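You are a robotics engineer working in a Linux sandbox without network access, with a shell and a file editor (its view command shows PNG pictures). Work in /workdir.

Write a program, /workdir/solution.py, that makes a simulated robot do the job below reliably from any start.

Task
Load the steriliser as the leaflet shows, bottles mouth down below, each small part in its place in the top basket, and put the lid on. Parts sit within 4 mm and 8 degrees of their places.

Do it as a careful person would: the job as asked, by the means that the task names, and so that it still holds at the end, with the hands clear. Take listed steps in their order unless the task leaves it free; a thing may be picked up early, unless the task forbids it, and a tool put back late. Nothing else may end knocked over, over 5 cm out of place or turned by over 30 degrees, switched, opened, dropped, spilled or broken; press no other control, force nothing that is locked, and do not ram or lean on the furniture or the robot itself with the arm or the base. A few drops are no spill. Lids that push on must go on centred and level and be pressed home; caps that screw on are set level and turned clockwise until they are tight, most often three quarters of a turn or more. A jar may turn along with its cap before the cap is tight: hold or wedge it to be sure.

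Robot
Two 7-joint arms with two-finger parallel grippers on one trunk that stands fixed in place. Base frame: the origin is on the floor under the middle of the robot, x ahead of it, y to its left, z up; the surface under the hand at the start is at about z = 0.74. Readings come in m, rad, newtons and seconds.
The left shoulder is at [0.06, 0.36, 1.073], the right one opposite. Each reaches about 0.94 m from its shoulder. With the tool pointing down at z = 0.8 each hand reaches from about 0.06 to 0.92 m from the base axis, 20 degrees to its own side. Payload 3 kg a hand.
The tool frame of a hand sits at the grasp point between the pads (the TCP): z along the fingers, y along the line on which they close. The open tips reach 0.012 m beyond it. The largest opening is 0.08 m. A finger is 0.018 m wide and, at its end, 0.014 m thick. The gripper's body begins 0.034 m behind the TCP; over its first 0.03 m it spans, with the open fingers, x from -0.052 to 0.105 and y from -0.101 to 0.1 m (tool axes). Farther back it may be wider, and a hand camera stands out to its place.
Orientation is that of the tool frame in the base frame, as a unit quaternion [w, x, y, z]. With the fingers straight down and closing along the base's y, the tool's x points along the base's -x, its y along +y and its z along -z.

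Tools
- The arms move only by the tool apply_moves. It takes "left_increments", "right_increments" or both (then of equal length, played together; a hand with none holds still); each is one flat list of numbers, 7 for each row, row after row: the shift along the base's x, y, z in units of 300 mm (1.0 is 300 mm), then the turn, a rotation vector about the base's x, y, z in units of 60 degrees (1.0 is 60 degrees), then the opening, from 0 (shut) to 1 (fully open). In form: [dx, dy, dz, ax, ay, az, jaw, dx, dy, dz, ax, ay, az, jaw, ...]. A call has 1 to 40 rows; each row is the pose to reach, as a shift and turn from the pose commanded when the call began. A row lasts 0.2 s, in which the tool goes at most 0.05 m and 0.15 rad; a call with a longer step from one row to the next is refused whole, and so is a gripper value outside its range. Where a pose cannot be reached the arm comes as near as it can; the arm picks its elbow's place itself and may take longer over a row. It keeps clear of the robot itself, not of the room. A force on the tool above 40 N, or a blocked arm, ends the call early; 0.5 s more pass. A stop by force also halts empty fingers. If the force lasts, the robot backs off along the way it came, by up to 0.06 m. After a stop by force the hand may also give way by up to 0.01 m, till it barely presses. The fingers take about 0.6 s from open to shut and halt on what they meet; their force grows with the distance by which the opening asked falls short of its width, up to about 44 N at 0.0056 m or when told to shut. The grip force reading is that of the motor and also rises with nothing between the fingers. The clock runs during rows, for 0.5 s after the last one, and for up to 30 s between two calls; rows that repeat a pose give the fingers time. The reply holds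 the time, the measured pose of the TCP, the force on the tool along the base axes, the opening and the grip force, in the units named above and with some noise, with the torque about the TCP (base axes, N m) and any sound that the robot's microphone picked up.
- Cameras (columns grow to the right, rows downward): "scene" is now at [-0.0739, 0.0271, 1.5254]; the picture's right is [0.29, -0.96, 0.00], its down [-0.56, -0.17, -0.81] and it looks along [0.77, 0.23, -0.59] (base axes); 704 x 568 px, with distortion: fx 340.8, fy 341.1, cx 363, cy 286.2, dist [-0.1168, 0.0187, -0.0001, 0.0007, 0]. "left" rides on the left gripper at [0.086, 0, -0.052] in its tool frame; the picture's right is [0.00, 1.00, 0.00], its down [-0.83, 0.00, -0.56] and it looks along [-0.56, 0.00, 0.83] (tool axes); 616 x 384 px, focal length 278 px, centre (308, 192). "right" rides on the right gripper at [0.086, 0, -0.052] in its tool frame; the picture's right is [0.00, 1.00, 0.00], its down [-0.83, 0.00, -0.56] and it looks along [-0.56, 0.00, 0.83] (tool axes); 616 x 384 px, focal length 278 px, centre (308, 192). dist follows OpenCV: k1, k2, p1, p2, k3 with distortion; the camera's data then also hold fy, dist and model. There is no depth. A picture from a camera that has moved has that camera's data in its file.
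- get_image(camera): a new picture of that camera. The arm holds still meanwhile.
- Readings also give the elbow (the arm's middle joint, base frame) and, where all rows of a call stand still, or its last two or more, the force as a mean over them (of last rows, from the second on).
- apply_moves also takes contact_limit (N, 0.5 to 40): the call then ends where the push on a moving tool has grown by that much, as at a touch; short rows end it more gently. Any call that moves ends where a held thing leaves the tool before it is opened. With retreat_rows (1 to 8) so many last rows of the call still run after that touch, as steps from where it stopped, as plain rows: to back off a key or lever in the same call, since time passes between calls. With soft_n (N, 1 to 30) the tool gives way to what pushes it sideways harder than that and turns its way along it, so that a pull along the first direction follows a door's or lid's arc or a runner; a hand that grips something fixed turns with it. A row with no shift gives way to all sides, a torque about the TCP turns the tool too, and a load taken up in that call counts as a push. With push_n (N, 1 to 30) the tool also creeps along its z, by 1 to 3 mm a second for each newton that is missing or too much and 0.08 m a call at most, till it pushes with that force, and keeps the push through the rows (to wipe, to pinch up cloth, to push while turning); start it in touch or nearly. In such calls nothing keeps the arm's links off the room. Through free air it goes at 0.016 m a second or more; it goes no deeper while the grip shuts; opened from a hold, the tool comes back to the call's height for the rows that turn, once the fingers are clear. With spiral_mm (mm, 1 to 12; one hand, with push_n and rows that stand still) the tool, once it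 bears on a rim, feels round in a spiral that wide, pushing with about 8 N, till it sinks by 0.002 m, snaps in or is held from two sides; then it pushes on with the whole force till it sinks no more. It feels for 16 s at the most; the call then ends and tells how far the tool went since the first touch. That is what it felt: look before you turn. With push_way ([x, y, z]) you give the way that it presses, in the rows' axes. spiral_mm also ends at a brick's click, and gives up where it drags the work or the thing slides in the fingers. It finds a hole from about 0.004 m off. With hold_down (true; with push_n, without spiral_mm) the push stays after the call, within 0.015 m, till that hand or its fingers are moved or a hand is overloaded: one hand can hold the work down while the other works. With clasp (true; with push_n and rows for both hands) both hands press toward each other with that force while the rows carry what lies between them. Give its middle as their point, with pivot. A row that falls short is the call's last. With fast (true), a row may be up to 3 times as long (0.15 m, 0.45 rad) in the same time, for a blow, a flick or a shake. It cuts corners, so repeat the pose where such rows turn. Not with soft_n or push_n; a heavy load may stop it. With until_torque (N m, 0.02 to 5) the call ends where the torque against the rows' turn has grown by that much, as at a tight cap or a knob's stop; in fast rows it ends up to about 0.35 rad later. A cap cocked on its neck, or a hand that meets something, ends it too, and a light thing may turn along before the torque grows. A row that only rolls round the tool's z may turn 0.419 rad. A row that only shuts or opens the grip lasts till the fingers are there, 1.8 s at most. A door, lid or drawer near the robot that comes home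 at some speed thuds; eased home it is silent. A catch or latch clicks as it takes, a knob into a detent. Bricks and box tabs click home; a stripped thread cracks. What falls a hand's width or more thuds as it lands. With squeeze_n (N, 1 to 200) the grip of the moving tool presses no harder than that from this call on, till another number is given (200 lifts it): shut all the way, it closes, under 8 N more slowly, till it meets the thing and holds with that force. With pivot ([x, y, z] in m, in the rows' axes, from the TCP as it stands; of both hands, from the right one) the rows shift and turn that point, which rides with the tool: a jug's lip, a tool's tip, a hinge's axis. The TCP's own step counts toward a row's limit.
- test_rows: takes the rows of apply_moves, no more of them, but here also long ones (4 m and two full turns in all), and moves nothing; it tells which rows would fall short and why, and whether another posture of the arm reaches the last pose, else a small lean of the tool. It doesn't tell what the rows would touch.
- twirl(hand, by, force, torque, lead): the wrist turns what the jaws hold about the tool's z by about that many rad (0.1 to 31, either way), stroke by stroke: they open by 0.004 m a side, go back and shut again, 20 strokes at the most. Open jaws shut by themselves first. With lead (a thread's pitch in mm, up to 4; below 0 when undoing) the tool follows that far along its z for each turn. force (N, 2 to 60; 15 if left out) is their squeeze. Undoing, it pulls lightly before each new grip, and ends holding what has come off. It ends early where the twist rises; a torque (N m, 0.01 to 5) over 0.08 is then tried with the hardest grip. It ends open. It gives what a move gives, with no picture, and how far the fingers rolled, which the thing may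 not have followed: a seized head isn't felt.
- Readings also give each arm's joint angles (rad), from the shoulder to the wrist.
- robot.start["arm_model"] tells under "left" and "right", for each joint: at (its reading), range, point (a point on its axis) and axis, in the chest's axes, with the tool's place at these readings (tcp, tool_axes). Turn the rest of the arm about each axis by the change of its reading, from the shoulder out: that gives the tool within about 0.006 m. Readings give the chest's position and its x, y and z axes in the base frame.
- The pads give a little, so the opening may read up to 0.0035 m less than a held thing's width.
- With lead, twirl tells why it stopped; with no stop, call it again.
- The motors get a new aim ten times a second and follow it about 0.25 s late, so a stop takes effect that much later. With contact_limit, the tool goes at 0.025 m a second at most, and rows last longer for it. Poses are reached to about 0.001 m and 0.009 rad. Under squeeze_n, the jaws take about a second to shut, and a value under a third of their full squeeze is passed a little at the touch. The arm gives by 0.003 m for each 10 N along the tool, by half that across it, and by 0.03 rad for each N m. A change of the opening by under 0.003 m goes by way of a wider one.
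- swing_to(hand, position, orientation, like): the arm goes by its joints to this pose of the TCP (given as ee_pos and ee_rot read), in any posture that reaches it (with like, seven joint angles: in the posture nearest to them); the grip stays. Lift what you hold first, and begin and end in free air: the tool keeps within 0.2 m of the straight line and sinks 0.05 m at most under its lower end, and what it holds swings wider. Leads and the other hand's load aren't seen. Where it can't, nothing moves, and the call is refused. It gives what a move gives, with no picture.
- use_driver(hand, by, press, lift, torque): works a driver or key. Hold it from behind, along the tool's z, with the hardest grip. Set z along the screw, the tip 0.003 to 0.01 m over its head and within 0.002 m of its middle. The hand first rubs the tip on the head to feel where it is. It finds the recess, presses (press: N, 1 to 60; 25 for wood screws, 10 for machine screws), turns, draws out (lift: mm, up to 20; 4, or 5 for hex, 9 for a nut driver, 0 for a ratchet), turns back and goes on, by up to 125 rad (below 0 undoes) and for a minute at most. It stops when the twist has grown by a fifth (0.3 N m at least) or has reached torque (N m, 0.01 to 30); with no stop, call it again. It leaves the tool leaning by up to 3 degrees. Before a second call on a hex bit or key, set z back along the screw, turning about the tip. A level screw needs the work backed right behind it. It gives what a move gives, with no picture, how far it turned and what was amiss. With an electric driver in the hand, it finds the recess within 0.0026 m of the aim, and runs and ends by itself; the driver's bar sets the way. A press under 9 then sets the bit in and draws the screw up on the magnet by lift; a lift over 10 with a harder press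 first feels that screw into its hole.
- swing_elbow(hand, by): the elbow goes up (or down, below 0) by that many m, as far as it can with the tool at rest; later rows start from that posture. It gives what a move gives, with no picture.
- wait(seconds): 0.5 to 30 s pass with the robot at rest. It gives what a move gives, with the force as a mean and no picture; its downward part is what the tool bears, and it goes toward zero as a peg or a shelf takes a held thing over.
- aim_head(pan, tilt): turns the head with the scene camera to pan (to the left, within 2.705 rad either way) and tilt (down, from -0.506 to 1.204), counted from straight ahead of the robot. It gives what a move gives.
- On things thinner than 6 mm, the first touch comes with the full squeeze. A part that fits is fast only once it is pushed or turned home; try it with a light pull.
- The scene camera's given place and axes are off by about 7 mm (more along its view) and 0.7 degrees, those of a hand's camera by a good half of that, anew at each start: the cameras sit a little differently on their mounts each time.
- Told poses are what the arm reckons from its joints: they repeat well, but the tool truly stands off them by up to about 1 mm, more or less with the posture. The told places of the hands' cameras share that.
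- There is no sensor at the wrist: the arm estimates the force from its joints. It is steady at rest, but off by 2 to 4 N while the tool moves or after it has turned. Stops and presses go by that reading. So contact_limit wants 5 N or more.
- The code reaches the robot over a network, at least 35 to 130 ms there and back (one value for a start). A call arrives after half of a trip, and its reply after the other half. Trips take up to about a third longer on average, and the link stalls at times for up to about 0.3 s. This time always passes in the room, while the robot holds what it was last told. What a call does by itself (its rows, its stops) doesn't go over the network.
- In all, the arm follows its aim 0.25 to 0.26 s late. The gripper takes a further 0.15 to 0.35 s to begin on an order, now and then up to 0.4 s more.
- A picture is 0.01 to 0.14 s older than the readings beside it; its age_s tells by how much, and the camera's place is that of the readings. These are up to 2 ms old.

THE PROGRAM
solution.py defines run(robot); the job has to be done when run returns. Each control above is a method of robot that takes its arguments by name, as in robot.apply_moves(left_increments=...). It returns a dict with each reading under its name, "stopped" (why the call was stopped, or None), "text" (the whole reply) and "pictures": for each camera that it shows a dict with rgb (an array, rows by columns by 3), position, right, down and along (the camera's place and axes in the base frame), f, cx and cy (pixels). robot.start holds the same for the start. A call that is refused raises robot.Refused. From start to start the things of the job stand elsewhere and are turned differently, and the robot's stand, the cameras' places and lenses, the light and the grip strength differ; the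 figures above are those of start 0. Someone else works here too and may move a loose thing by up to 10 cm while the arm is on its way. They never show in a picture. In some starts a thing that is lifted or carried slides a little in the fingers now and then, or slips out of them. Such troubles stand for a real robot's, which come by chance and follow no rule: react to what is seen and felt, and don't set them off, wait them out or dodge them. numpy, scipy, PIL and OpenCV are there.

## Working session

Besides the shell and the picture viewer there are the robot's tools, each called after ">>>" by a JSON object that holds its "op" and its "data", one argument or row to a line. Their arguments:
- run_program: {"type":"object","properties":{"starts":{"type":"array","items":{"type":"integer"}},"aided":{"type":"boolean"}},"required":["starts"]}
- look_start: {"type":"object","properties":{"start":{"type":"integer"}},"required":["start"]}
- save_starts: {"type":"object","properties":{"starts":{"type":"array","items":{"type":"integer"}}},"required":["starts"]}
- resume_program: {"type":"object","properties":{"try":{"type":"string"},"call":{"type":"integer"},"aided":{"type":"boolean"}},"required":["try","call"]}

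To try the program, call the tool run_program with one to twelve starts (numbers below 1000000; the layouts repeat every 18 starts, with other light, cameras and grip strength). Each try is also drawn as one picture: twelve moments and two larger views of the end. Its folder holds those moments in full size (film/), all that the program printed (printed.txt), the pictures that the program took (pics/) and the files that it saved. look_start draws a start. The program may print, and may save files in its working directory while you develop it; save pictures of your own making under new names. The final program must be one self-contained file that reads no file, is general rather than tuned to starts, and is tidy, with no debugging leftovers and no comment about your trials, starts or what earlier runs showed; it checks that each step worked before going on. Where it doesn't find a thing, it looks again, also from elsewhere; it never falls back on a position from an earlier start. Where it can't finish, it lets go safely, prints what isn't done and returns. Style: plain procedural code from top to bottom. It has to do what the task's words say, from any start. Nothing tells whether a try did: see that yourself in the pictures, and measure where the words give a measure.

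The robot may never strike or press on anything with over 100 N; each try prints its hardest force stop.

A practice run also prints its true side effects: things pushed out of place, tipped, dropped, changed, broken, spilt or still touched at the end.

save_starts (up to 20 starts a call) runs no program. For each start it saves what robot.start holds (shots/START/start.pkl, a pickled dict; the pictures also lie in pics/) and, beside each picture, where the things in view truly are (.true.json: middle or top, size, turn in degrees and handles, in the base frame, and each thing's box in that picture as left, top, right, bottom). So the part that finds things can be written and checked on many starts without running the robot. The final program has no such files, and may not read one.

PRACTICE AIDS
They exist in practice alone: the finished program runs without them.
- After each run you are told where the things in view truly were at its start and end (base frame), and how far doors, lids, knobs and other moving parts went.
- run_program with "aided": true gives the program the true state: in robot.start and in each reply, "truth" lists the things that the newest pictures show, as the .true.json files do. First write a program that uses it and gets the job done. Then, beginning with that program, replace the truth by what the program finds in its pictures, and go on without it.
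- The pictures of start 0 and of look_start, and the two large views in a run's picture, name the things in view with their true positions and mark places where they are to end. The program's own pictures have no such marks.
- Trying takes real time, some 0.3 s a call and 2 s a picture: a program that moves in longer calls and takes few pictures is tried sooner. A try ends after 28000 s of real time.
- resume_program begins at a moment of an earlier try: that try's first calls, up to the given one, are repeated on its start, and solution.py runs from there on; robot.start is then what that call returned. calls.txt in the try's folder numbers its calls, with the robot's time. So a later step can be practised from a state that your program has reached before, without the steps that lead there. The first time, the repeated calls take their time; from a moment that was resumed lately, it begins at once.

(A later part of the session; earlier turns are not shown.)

View /tmp/e1.png

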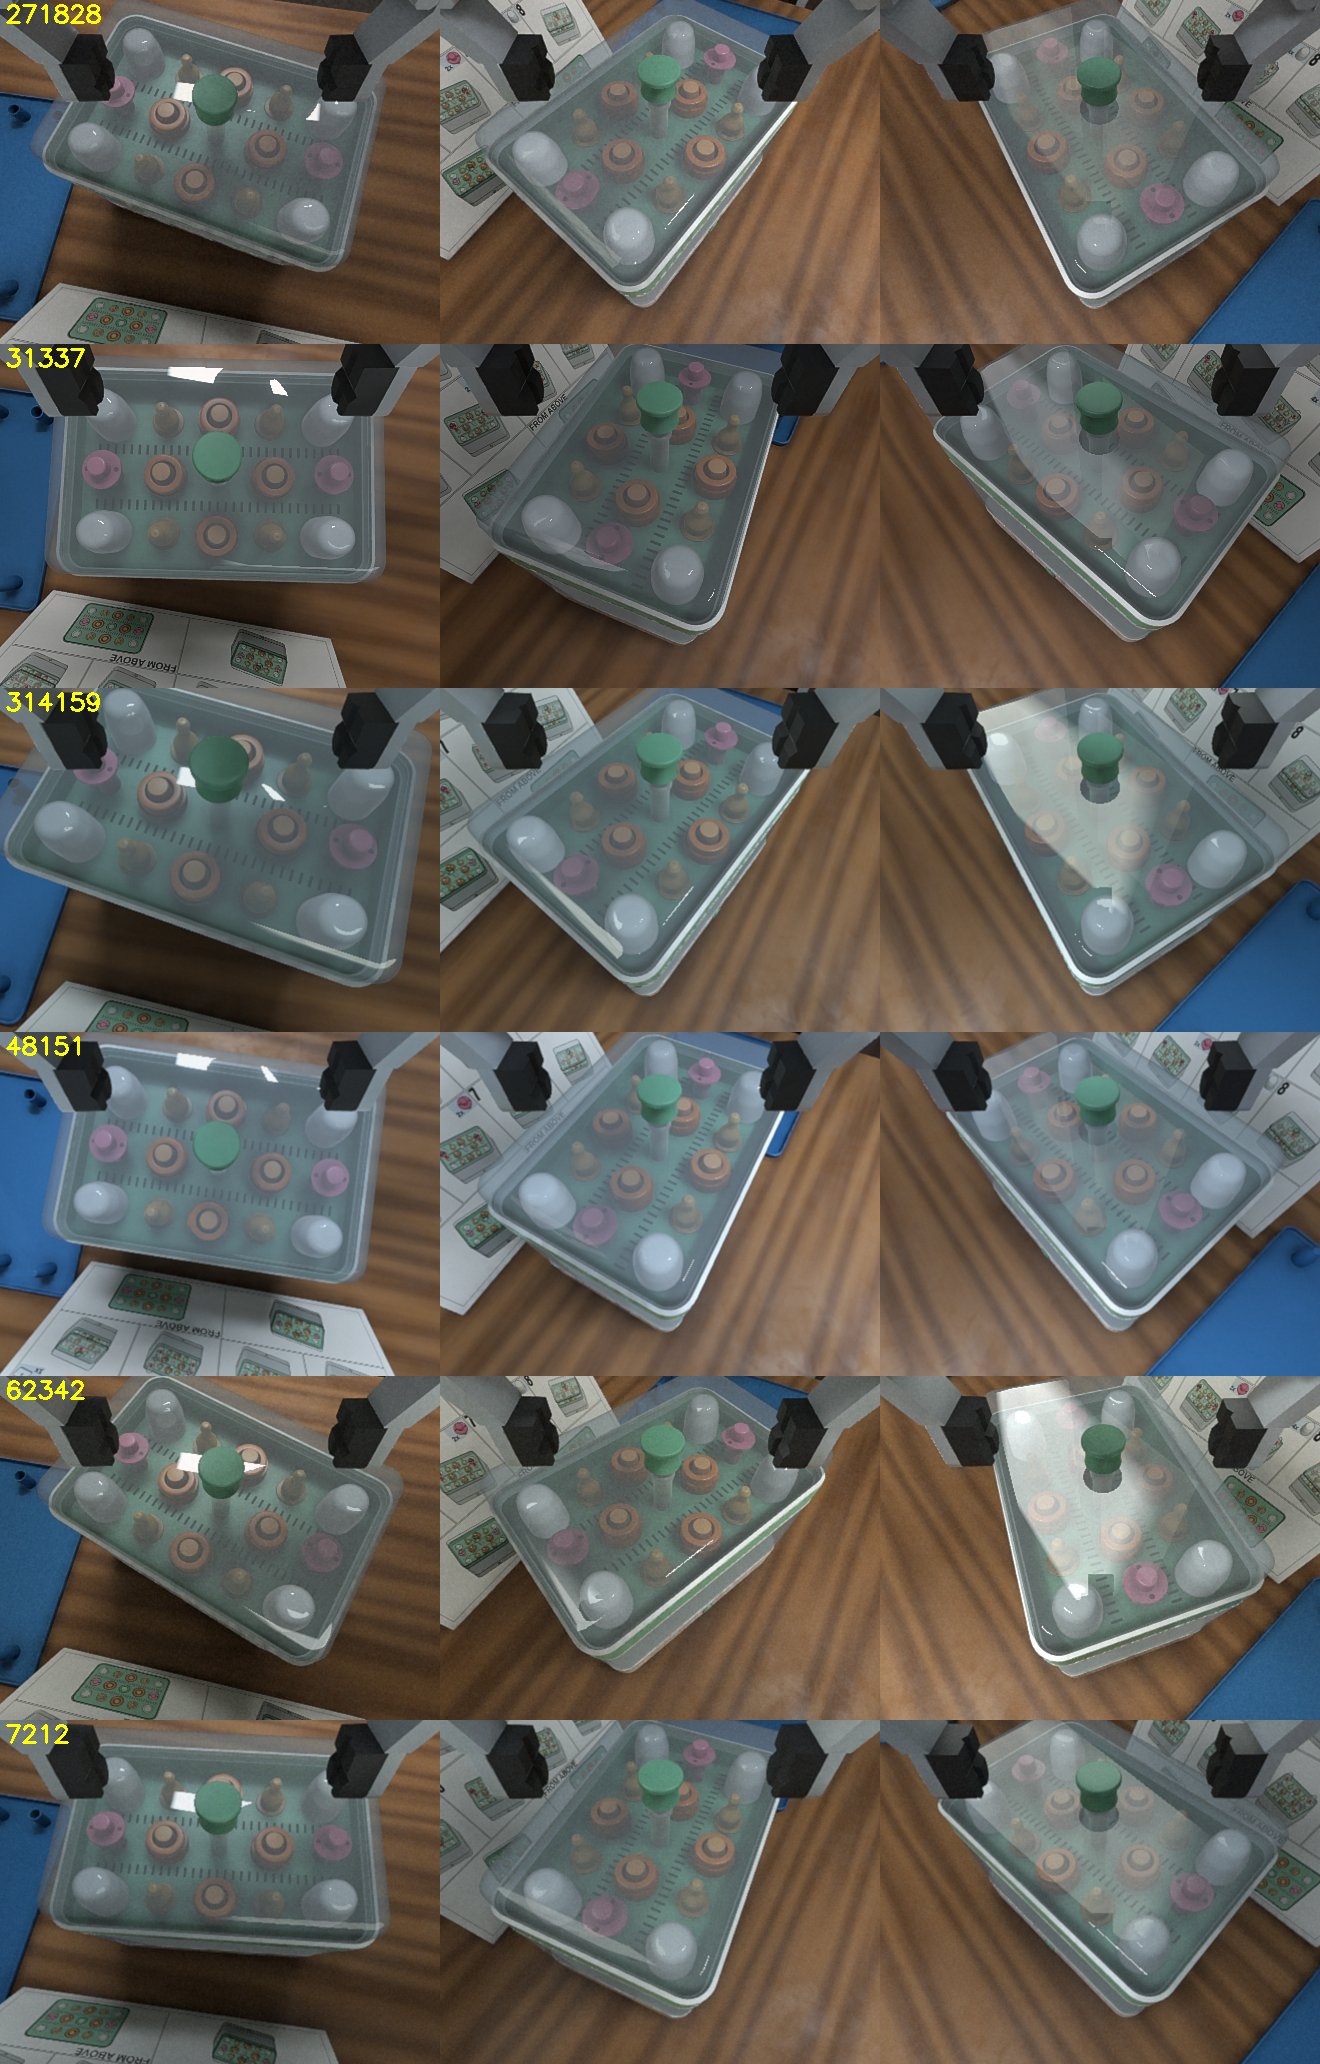

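View /tmp/e2.png

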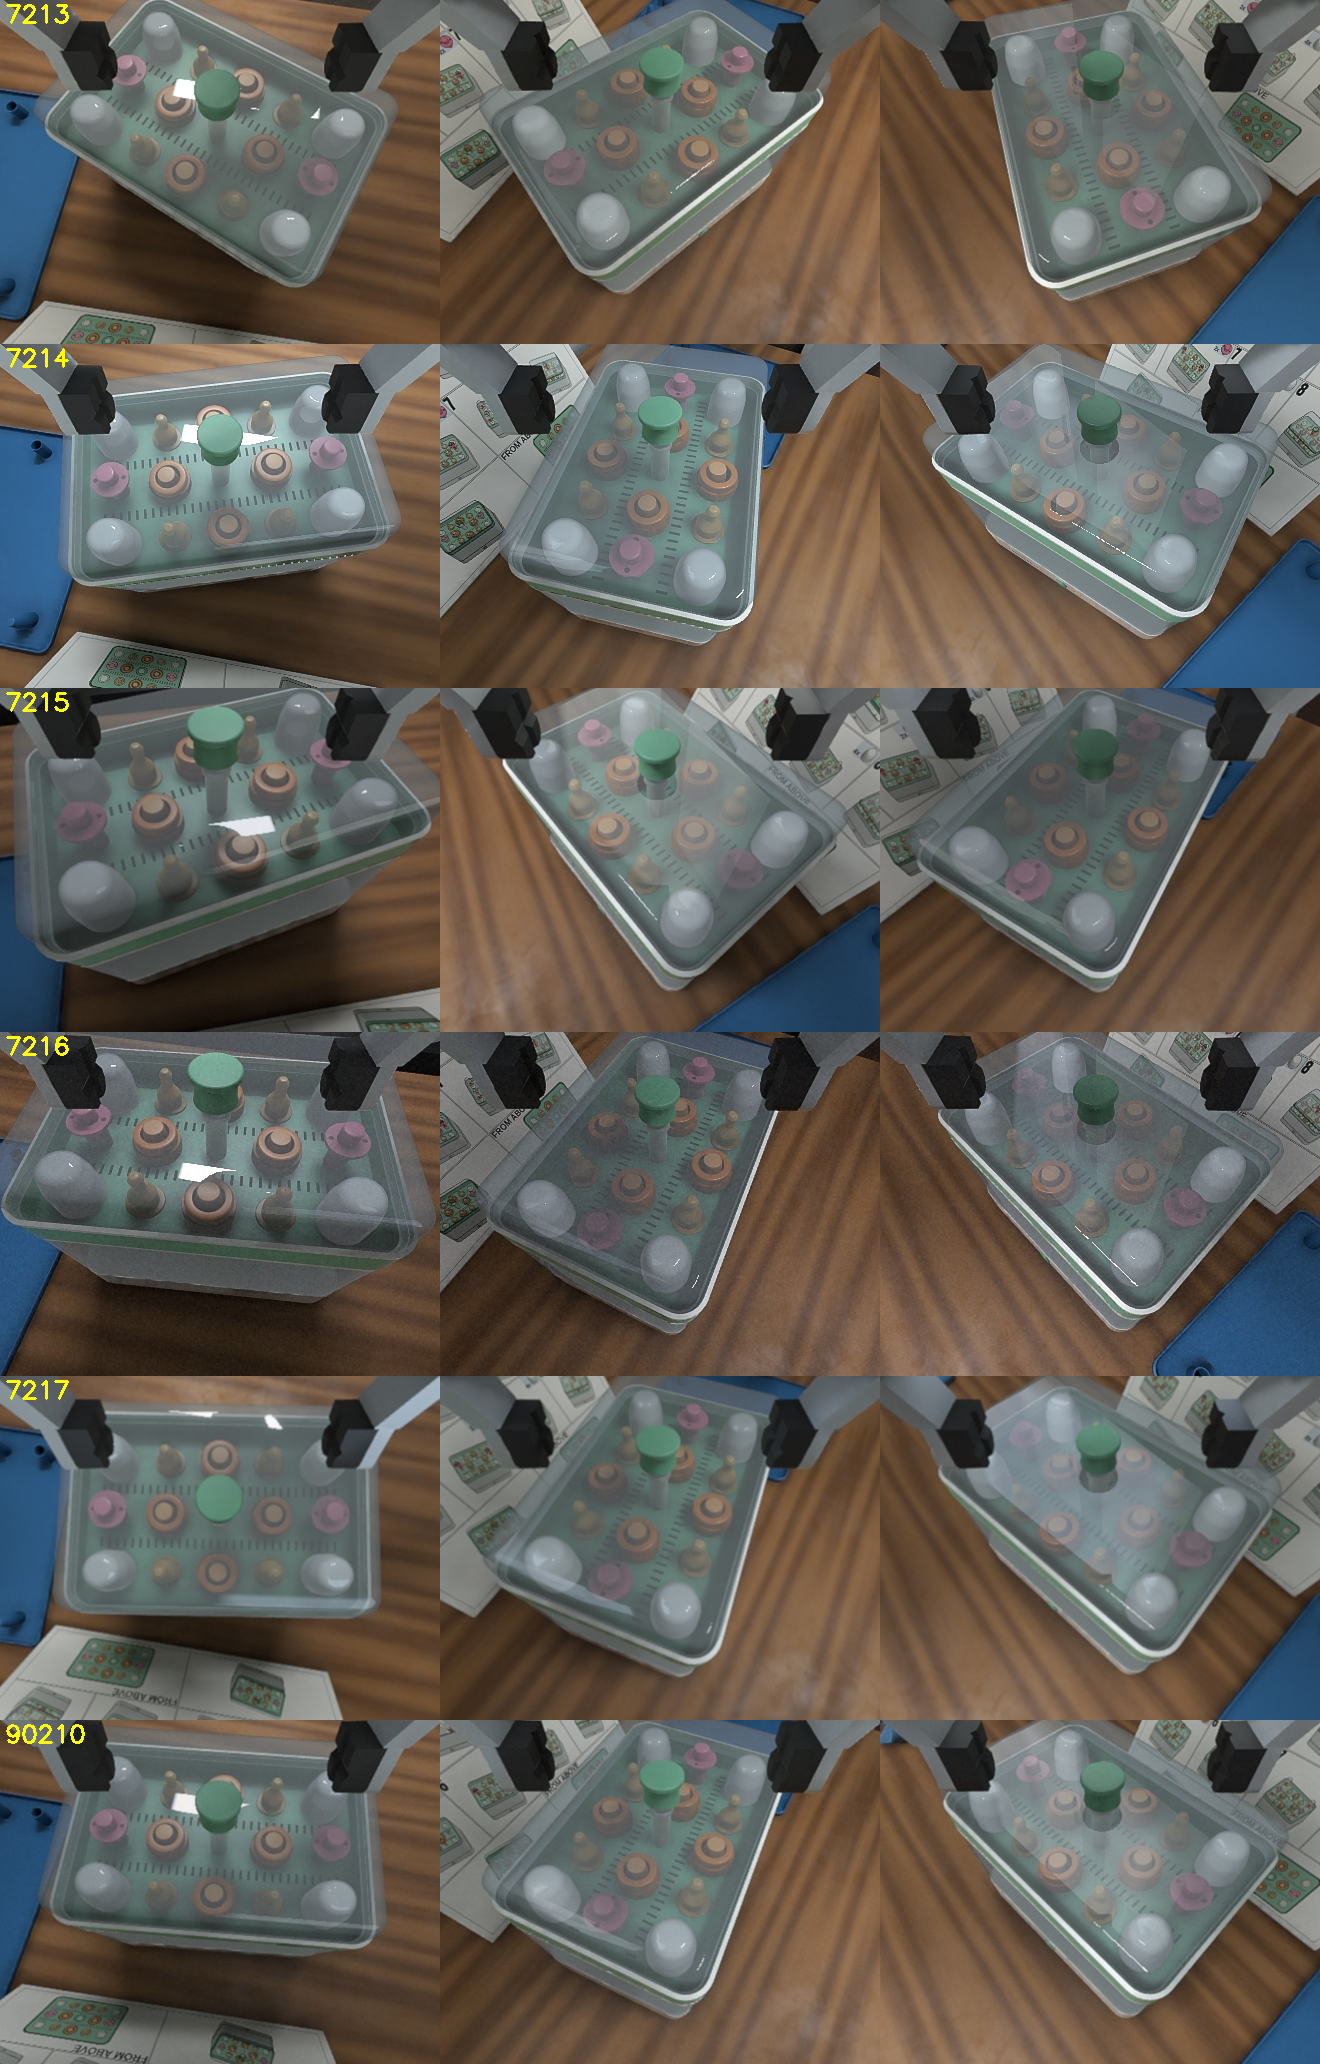

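View /tmp/a.png

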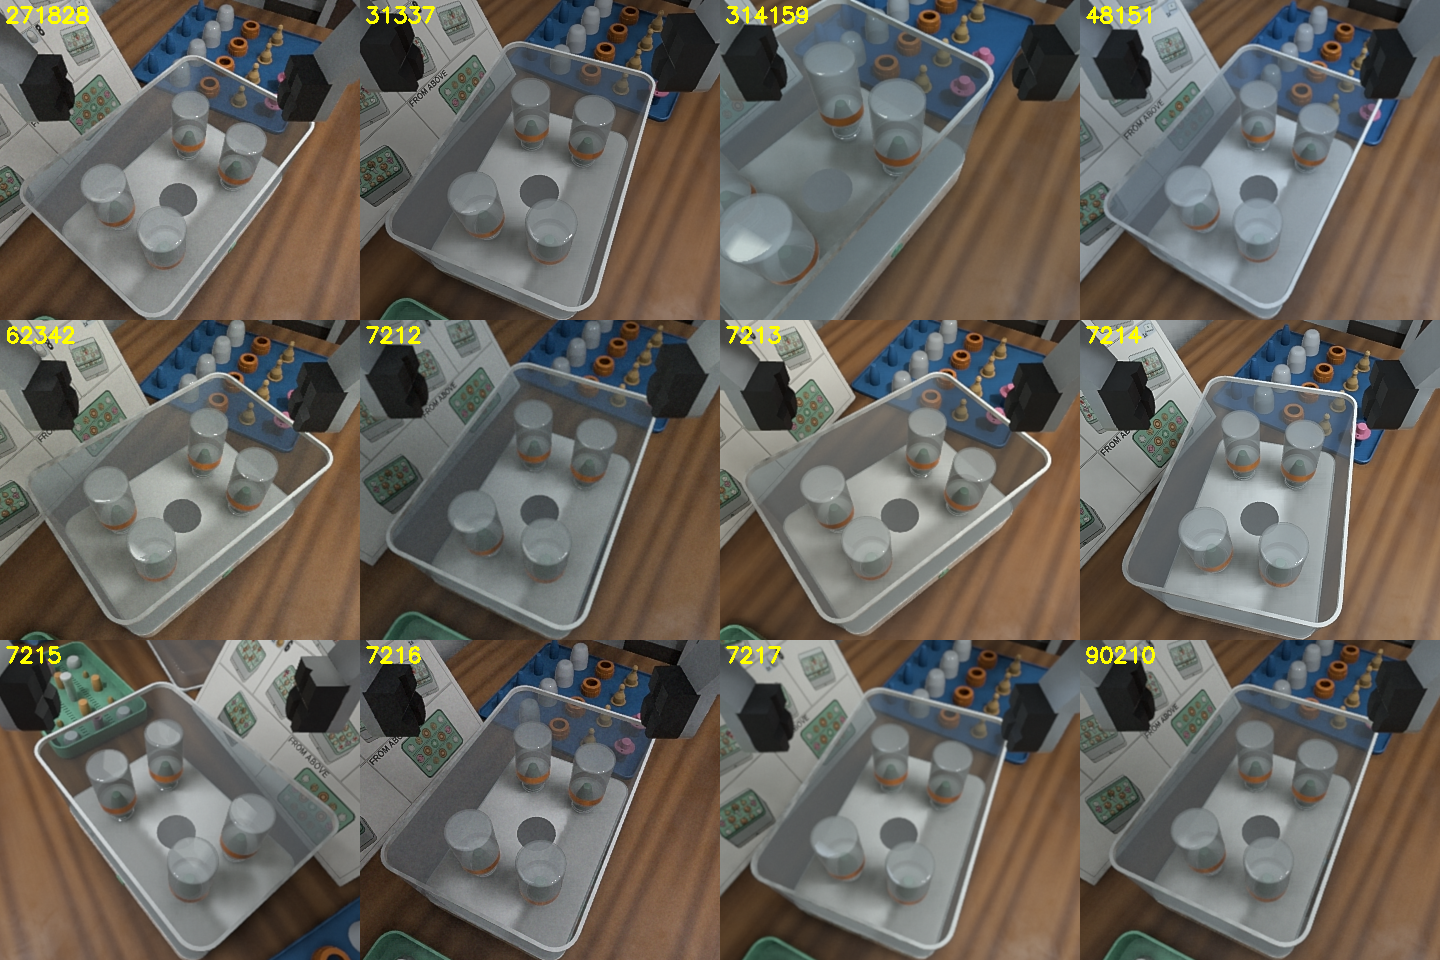

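```bash
cd /workdir && cmp solution.py backup/final_v2.py && echo "tested file" && grep -nE "open\(|pickle|truth|imwrite|import " solution.py; python3 - <<'EOF'
import glob
for d in sorted(glob.glob('/workdir/runs/02[56]_*')):
    ps=sorted(glob.glob(d+'/pics/*.png'))
    s=''.join(p.split('_')[-1][0] for p in ps)
    import itertools
    print(d.split('start')[-1].ljust(7),len(ps),' '.join('%s%d'%(k,len(list(g))) for k,g in itertools.groupby(s)))
EOF
ls runs/025_start7205/pics/*.png | sed -n 11,30p | sed 's/.*\///' | tr '\n' ' '
```

```text
tested file
7:from itertools import product
8:from types import SimpleNamespace
10:import cv2
11:import numpy as np
12:from scipy.spatial.transform import Rotation
7200    85 l1 r1 s1 l1 r5 l4 r12 l9 r42 l9
7201    91 l1 r1 s1 l1 r5 l4 r18 l9 r42 l9
7202    94 l1 r1 s1 l1 r5 l4 r12 l9 r5 l3 r43 l9
7203    86 l1 r1 s1 l1 r5 l4 r12 l9 r43 l9
7204    85 l1 r1 s1 l1 r5 l4 r12 l9 r42 l9
7205    87 l1 r1 s1 l1 r5 l4 r14 l9 r42 l9
7206    91 l1 r1 s1 l1 r5 l4 r14 l12 r43 l9
7207    86 l1 r1 s1 l1 r5 l4 r12 l9 r43 l9
7208    85 l1 r1 s1 l1 r5 l4 r12 l9 r42 l9
7209    85 l1 r1 s1 l1 r5 l4 r12 l9 r42 l9
7210    85 l1 r1 s1 l1 r5 l4 r12 l9 r42 l9
7211    96 l1 r1 s1 l1 r5 l4 r12 l13 r45 l13
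271828  85 l1 r1 s1 l1 r5 l4 r12 l9 r42 l9
31337   86 l1 r1 s1 l1 r5 l4 r12 l9 r43 l9
314159  90 l1 r1 s1 l1 r5 l4 r14 l12 r42 l9
48151   94 l1 r1 s1 l1 r5 l4 r17 l9 r46 l9
62342   91 l1 r1 s1 l1 r5 l4 r14 l9 r46 l9
7212    85 l1 r1 s1 l1 r5 l4 r12 l9 r42 l9
7213    90 l1 r1 s1 l1 r5 l4 r8 l3 r6 l9 r42 l9
7214    89 l1 r1 s1 l1 r5 l4 r12 l13 r42 l9
7215    85 l1 r1 s1 l1 r5 l4 r15 l3 r48 l3 r3
7216    85 l1 r1 s1 l1 r5 l4 r12 l9 r42 l9
7217    85 l1 r1 s1 l1 r5 l4 r12 l9 r42 l9
90210   85 l1 r1 s1 l1 r5 l4 r12 l9 r42 l9
026_left.png 030_left.png 033_left.png 037_right.png 043_right.png 048_right.png 051_right.png 056_right.png 061_right.png 064_right.png 069_right.png 074_right.png 076_right.png 081_right.png 086_right.png 090_right.png 095_right.png 100_left.png 102_left.png 105_left.png 
```

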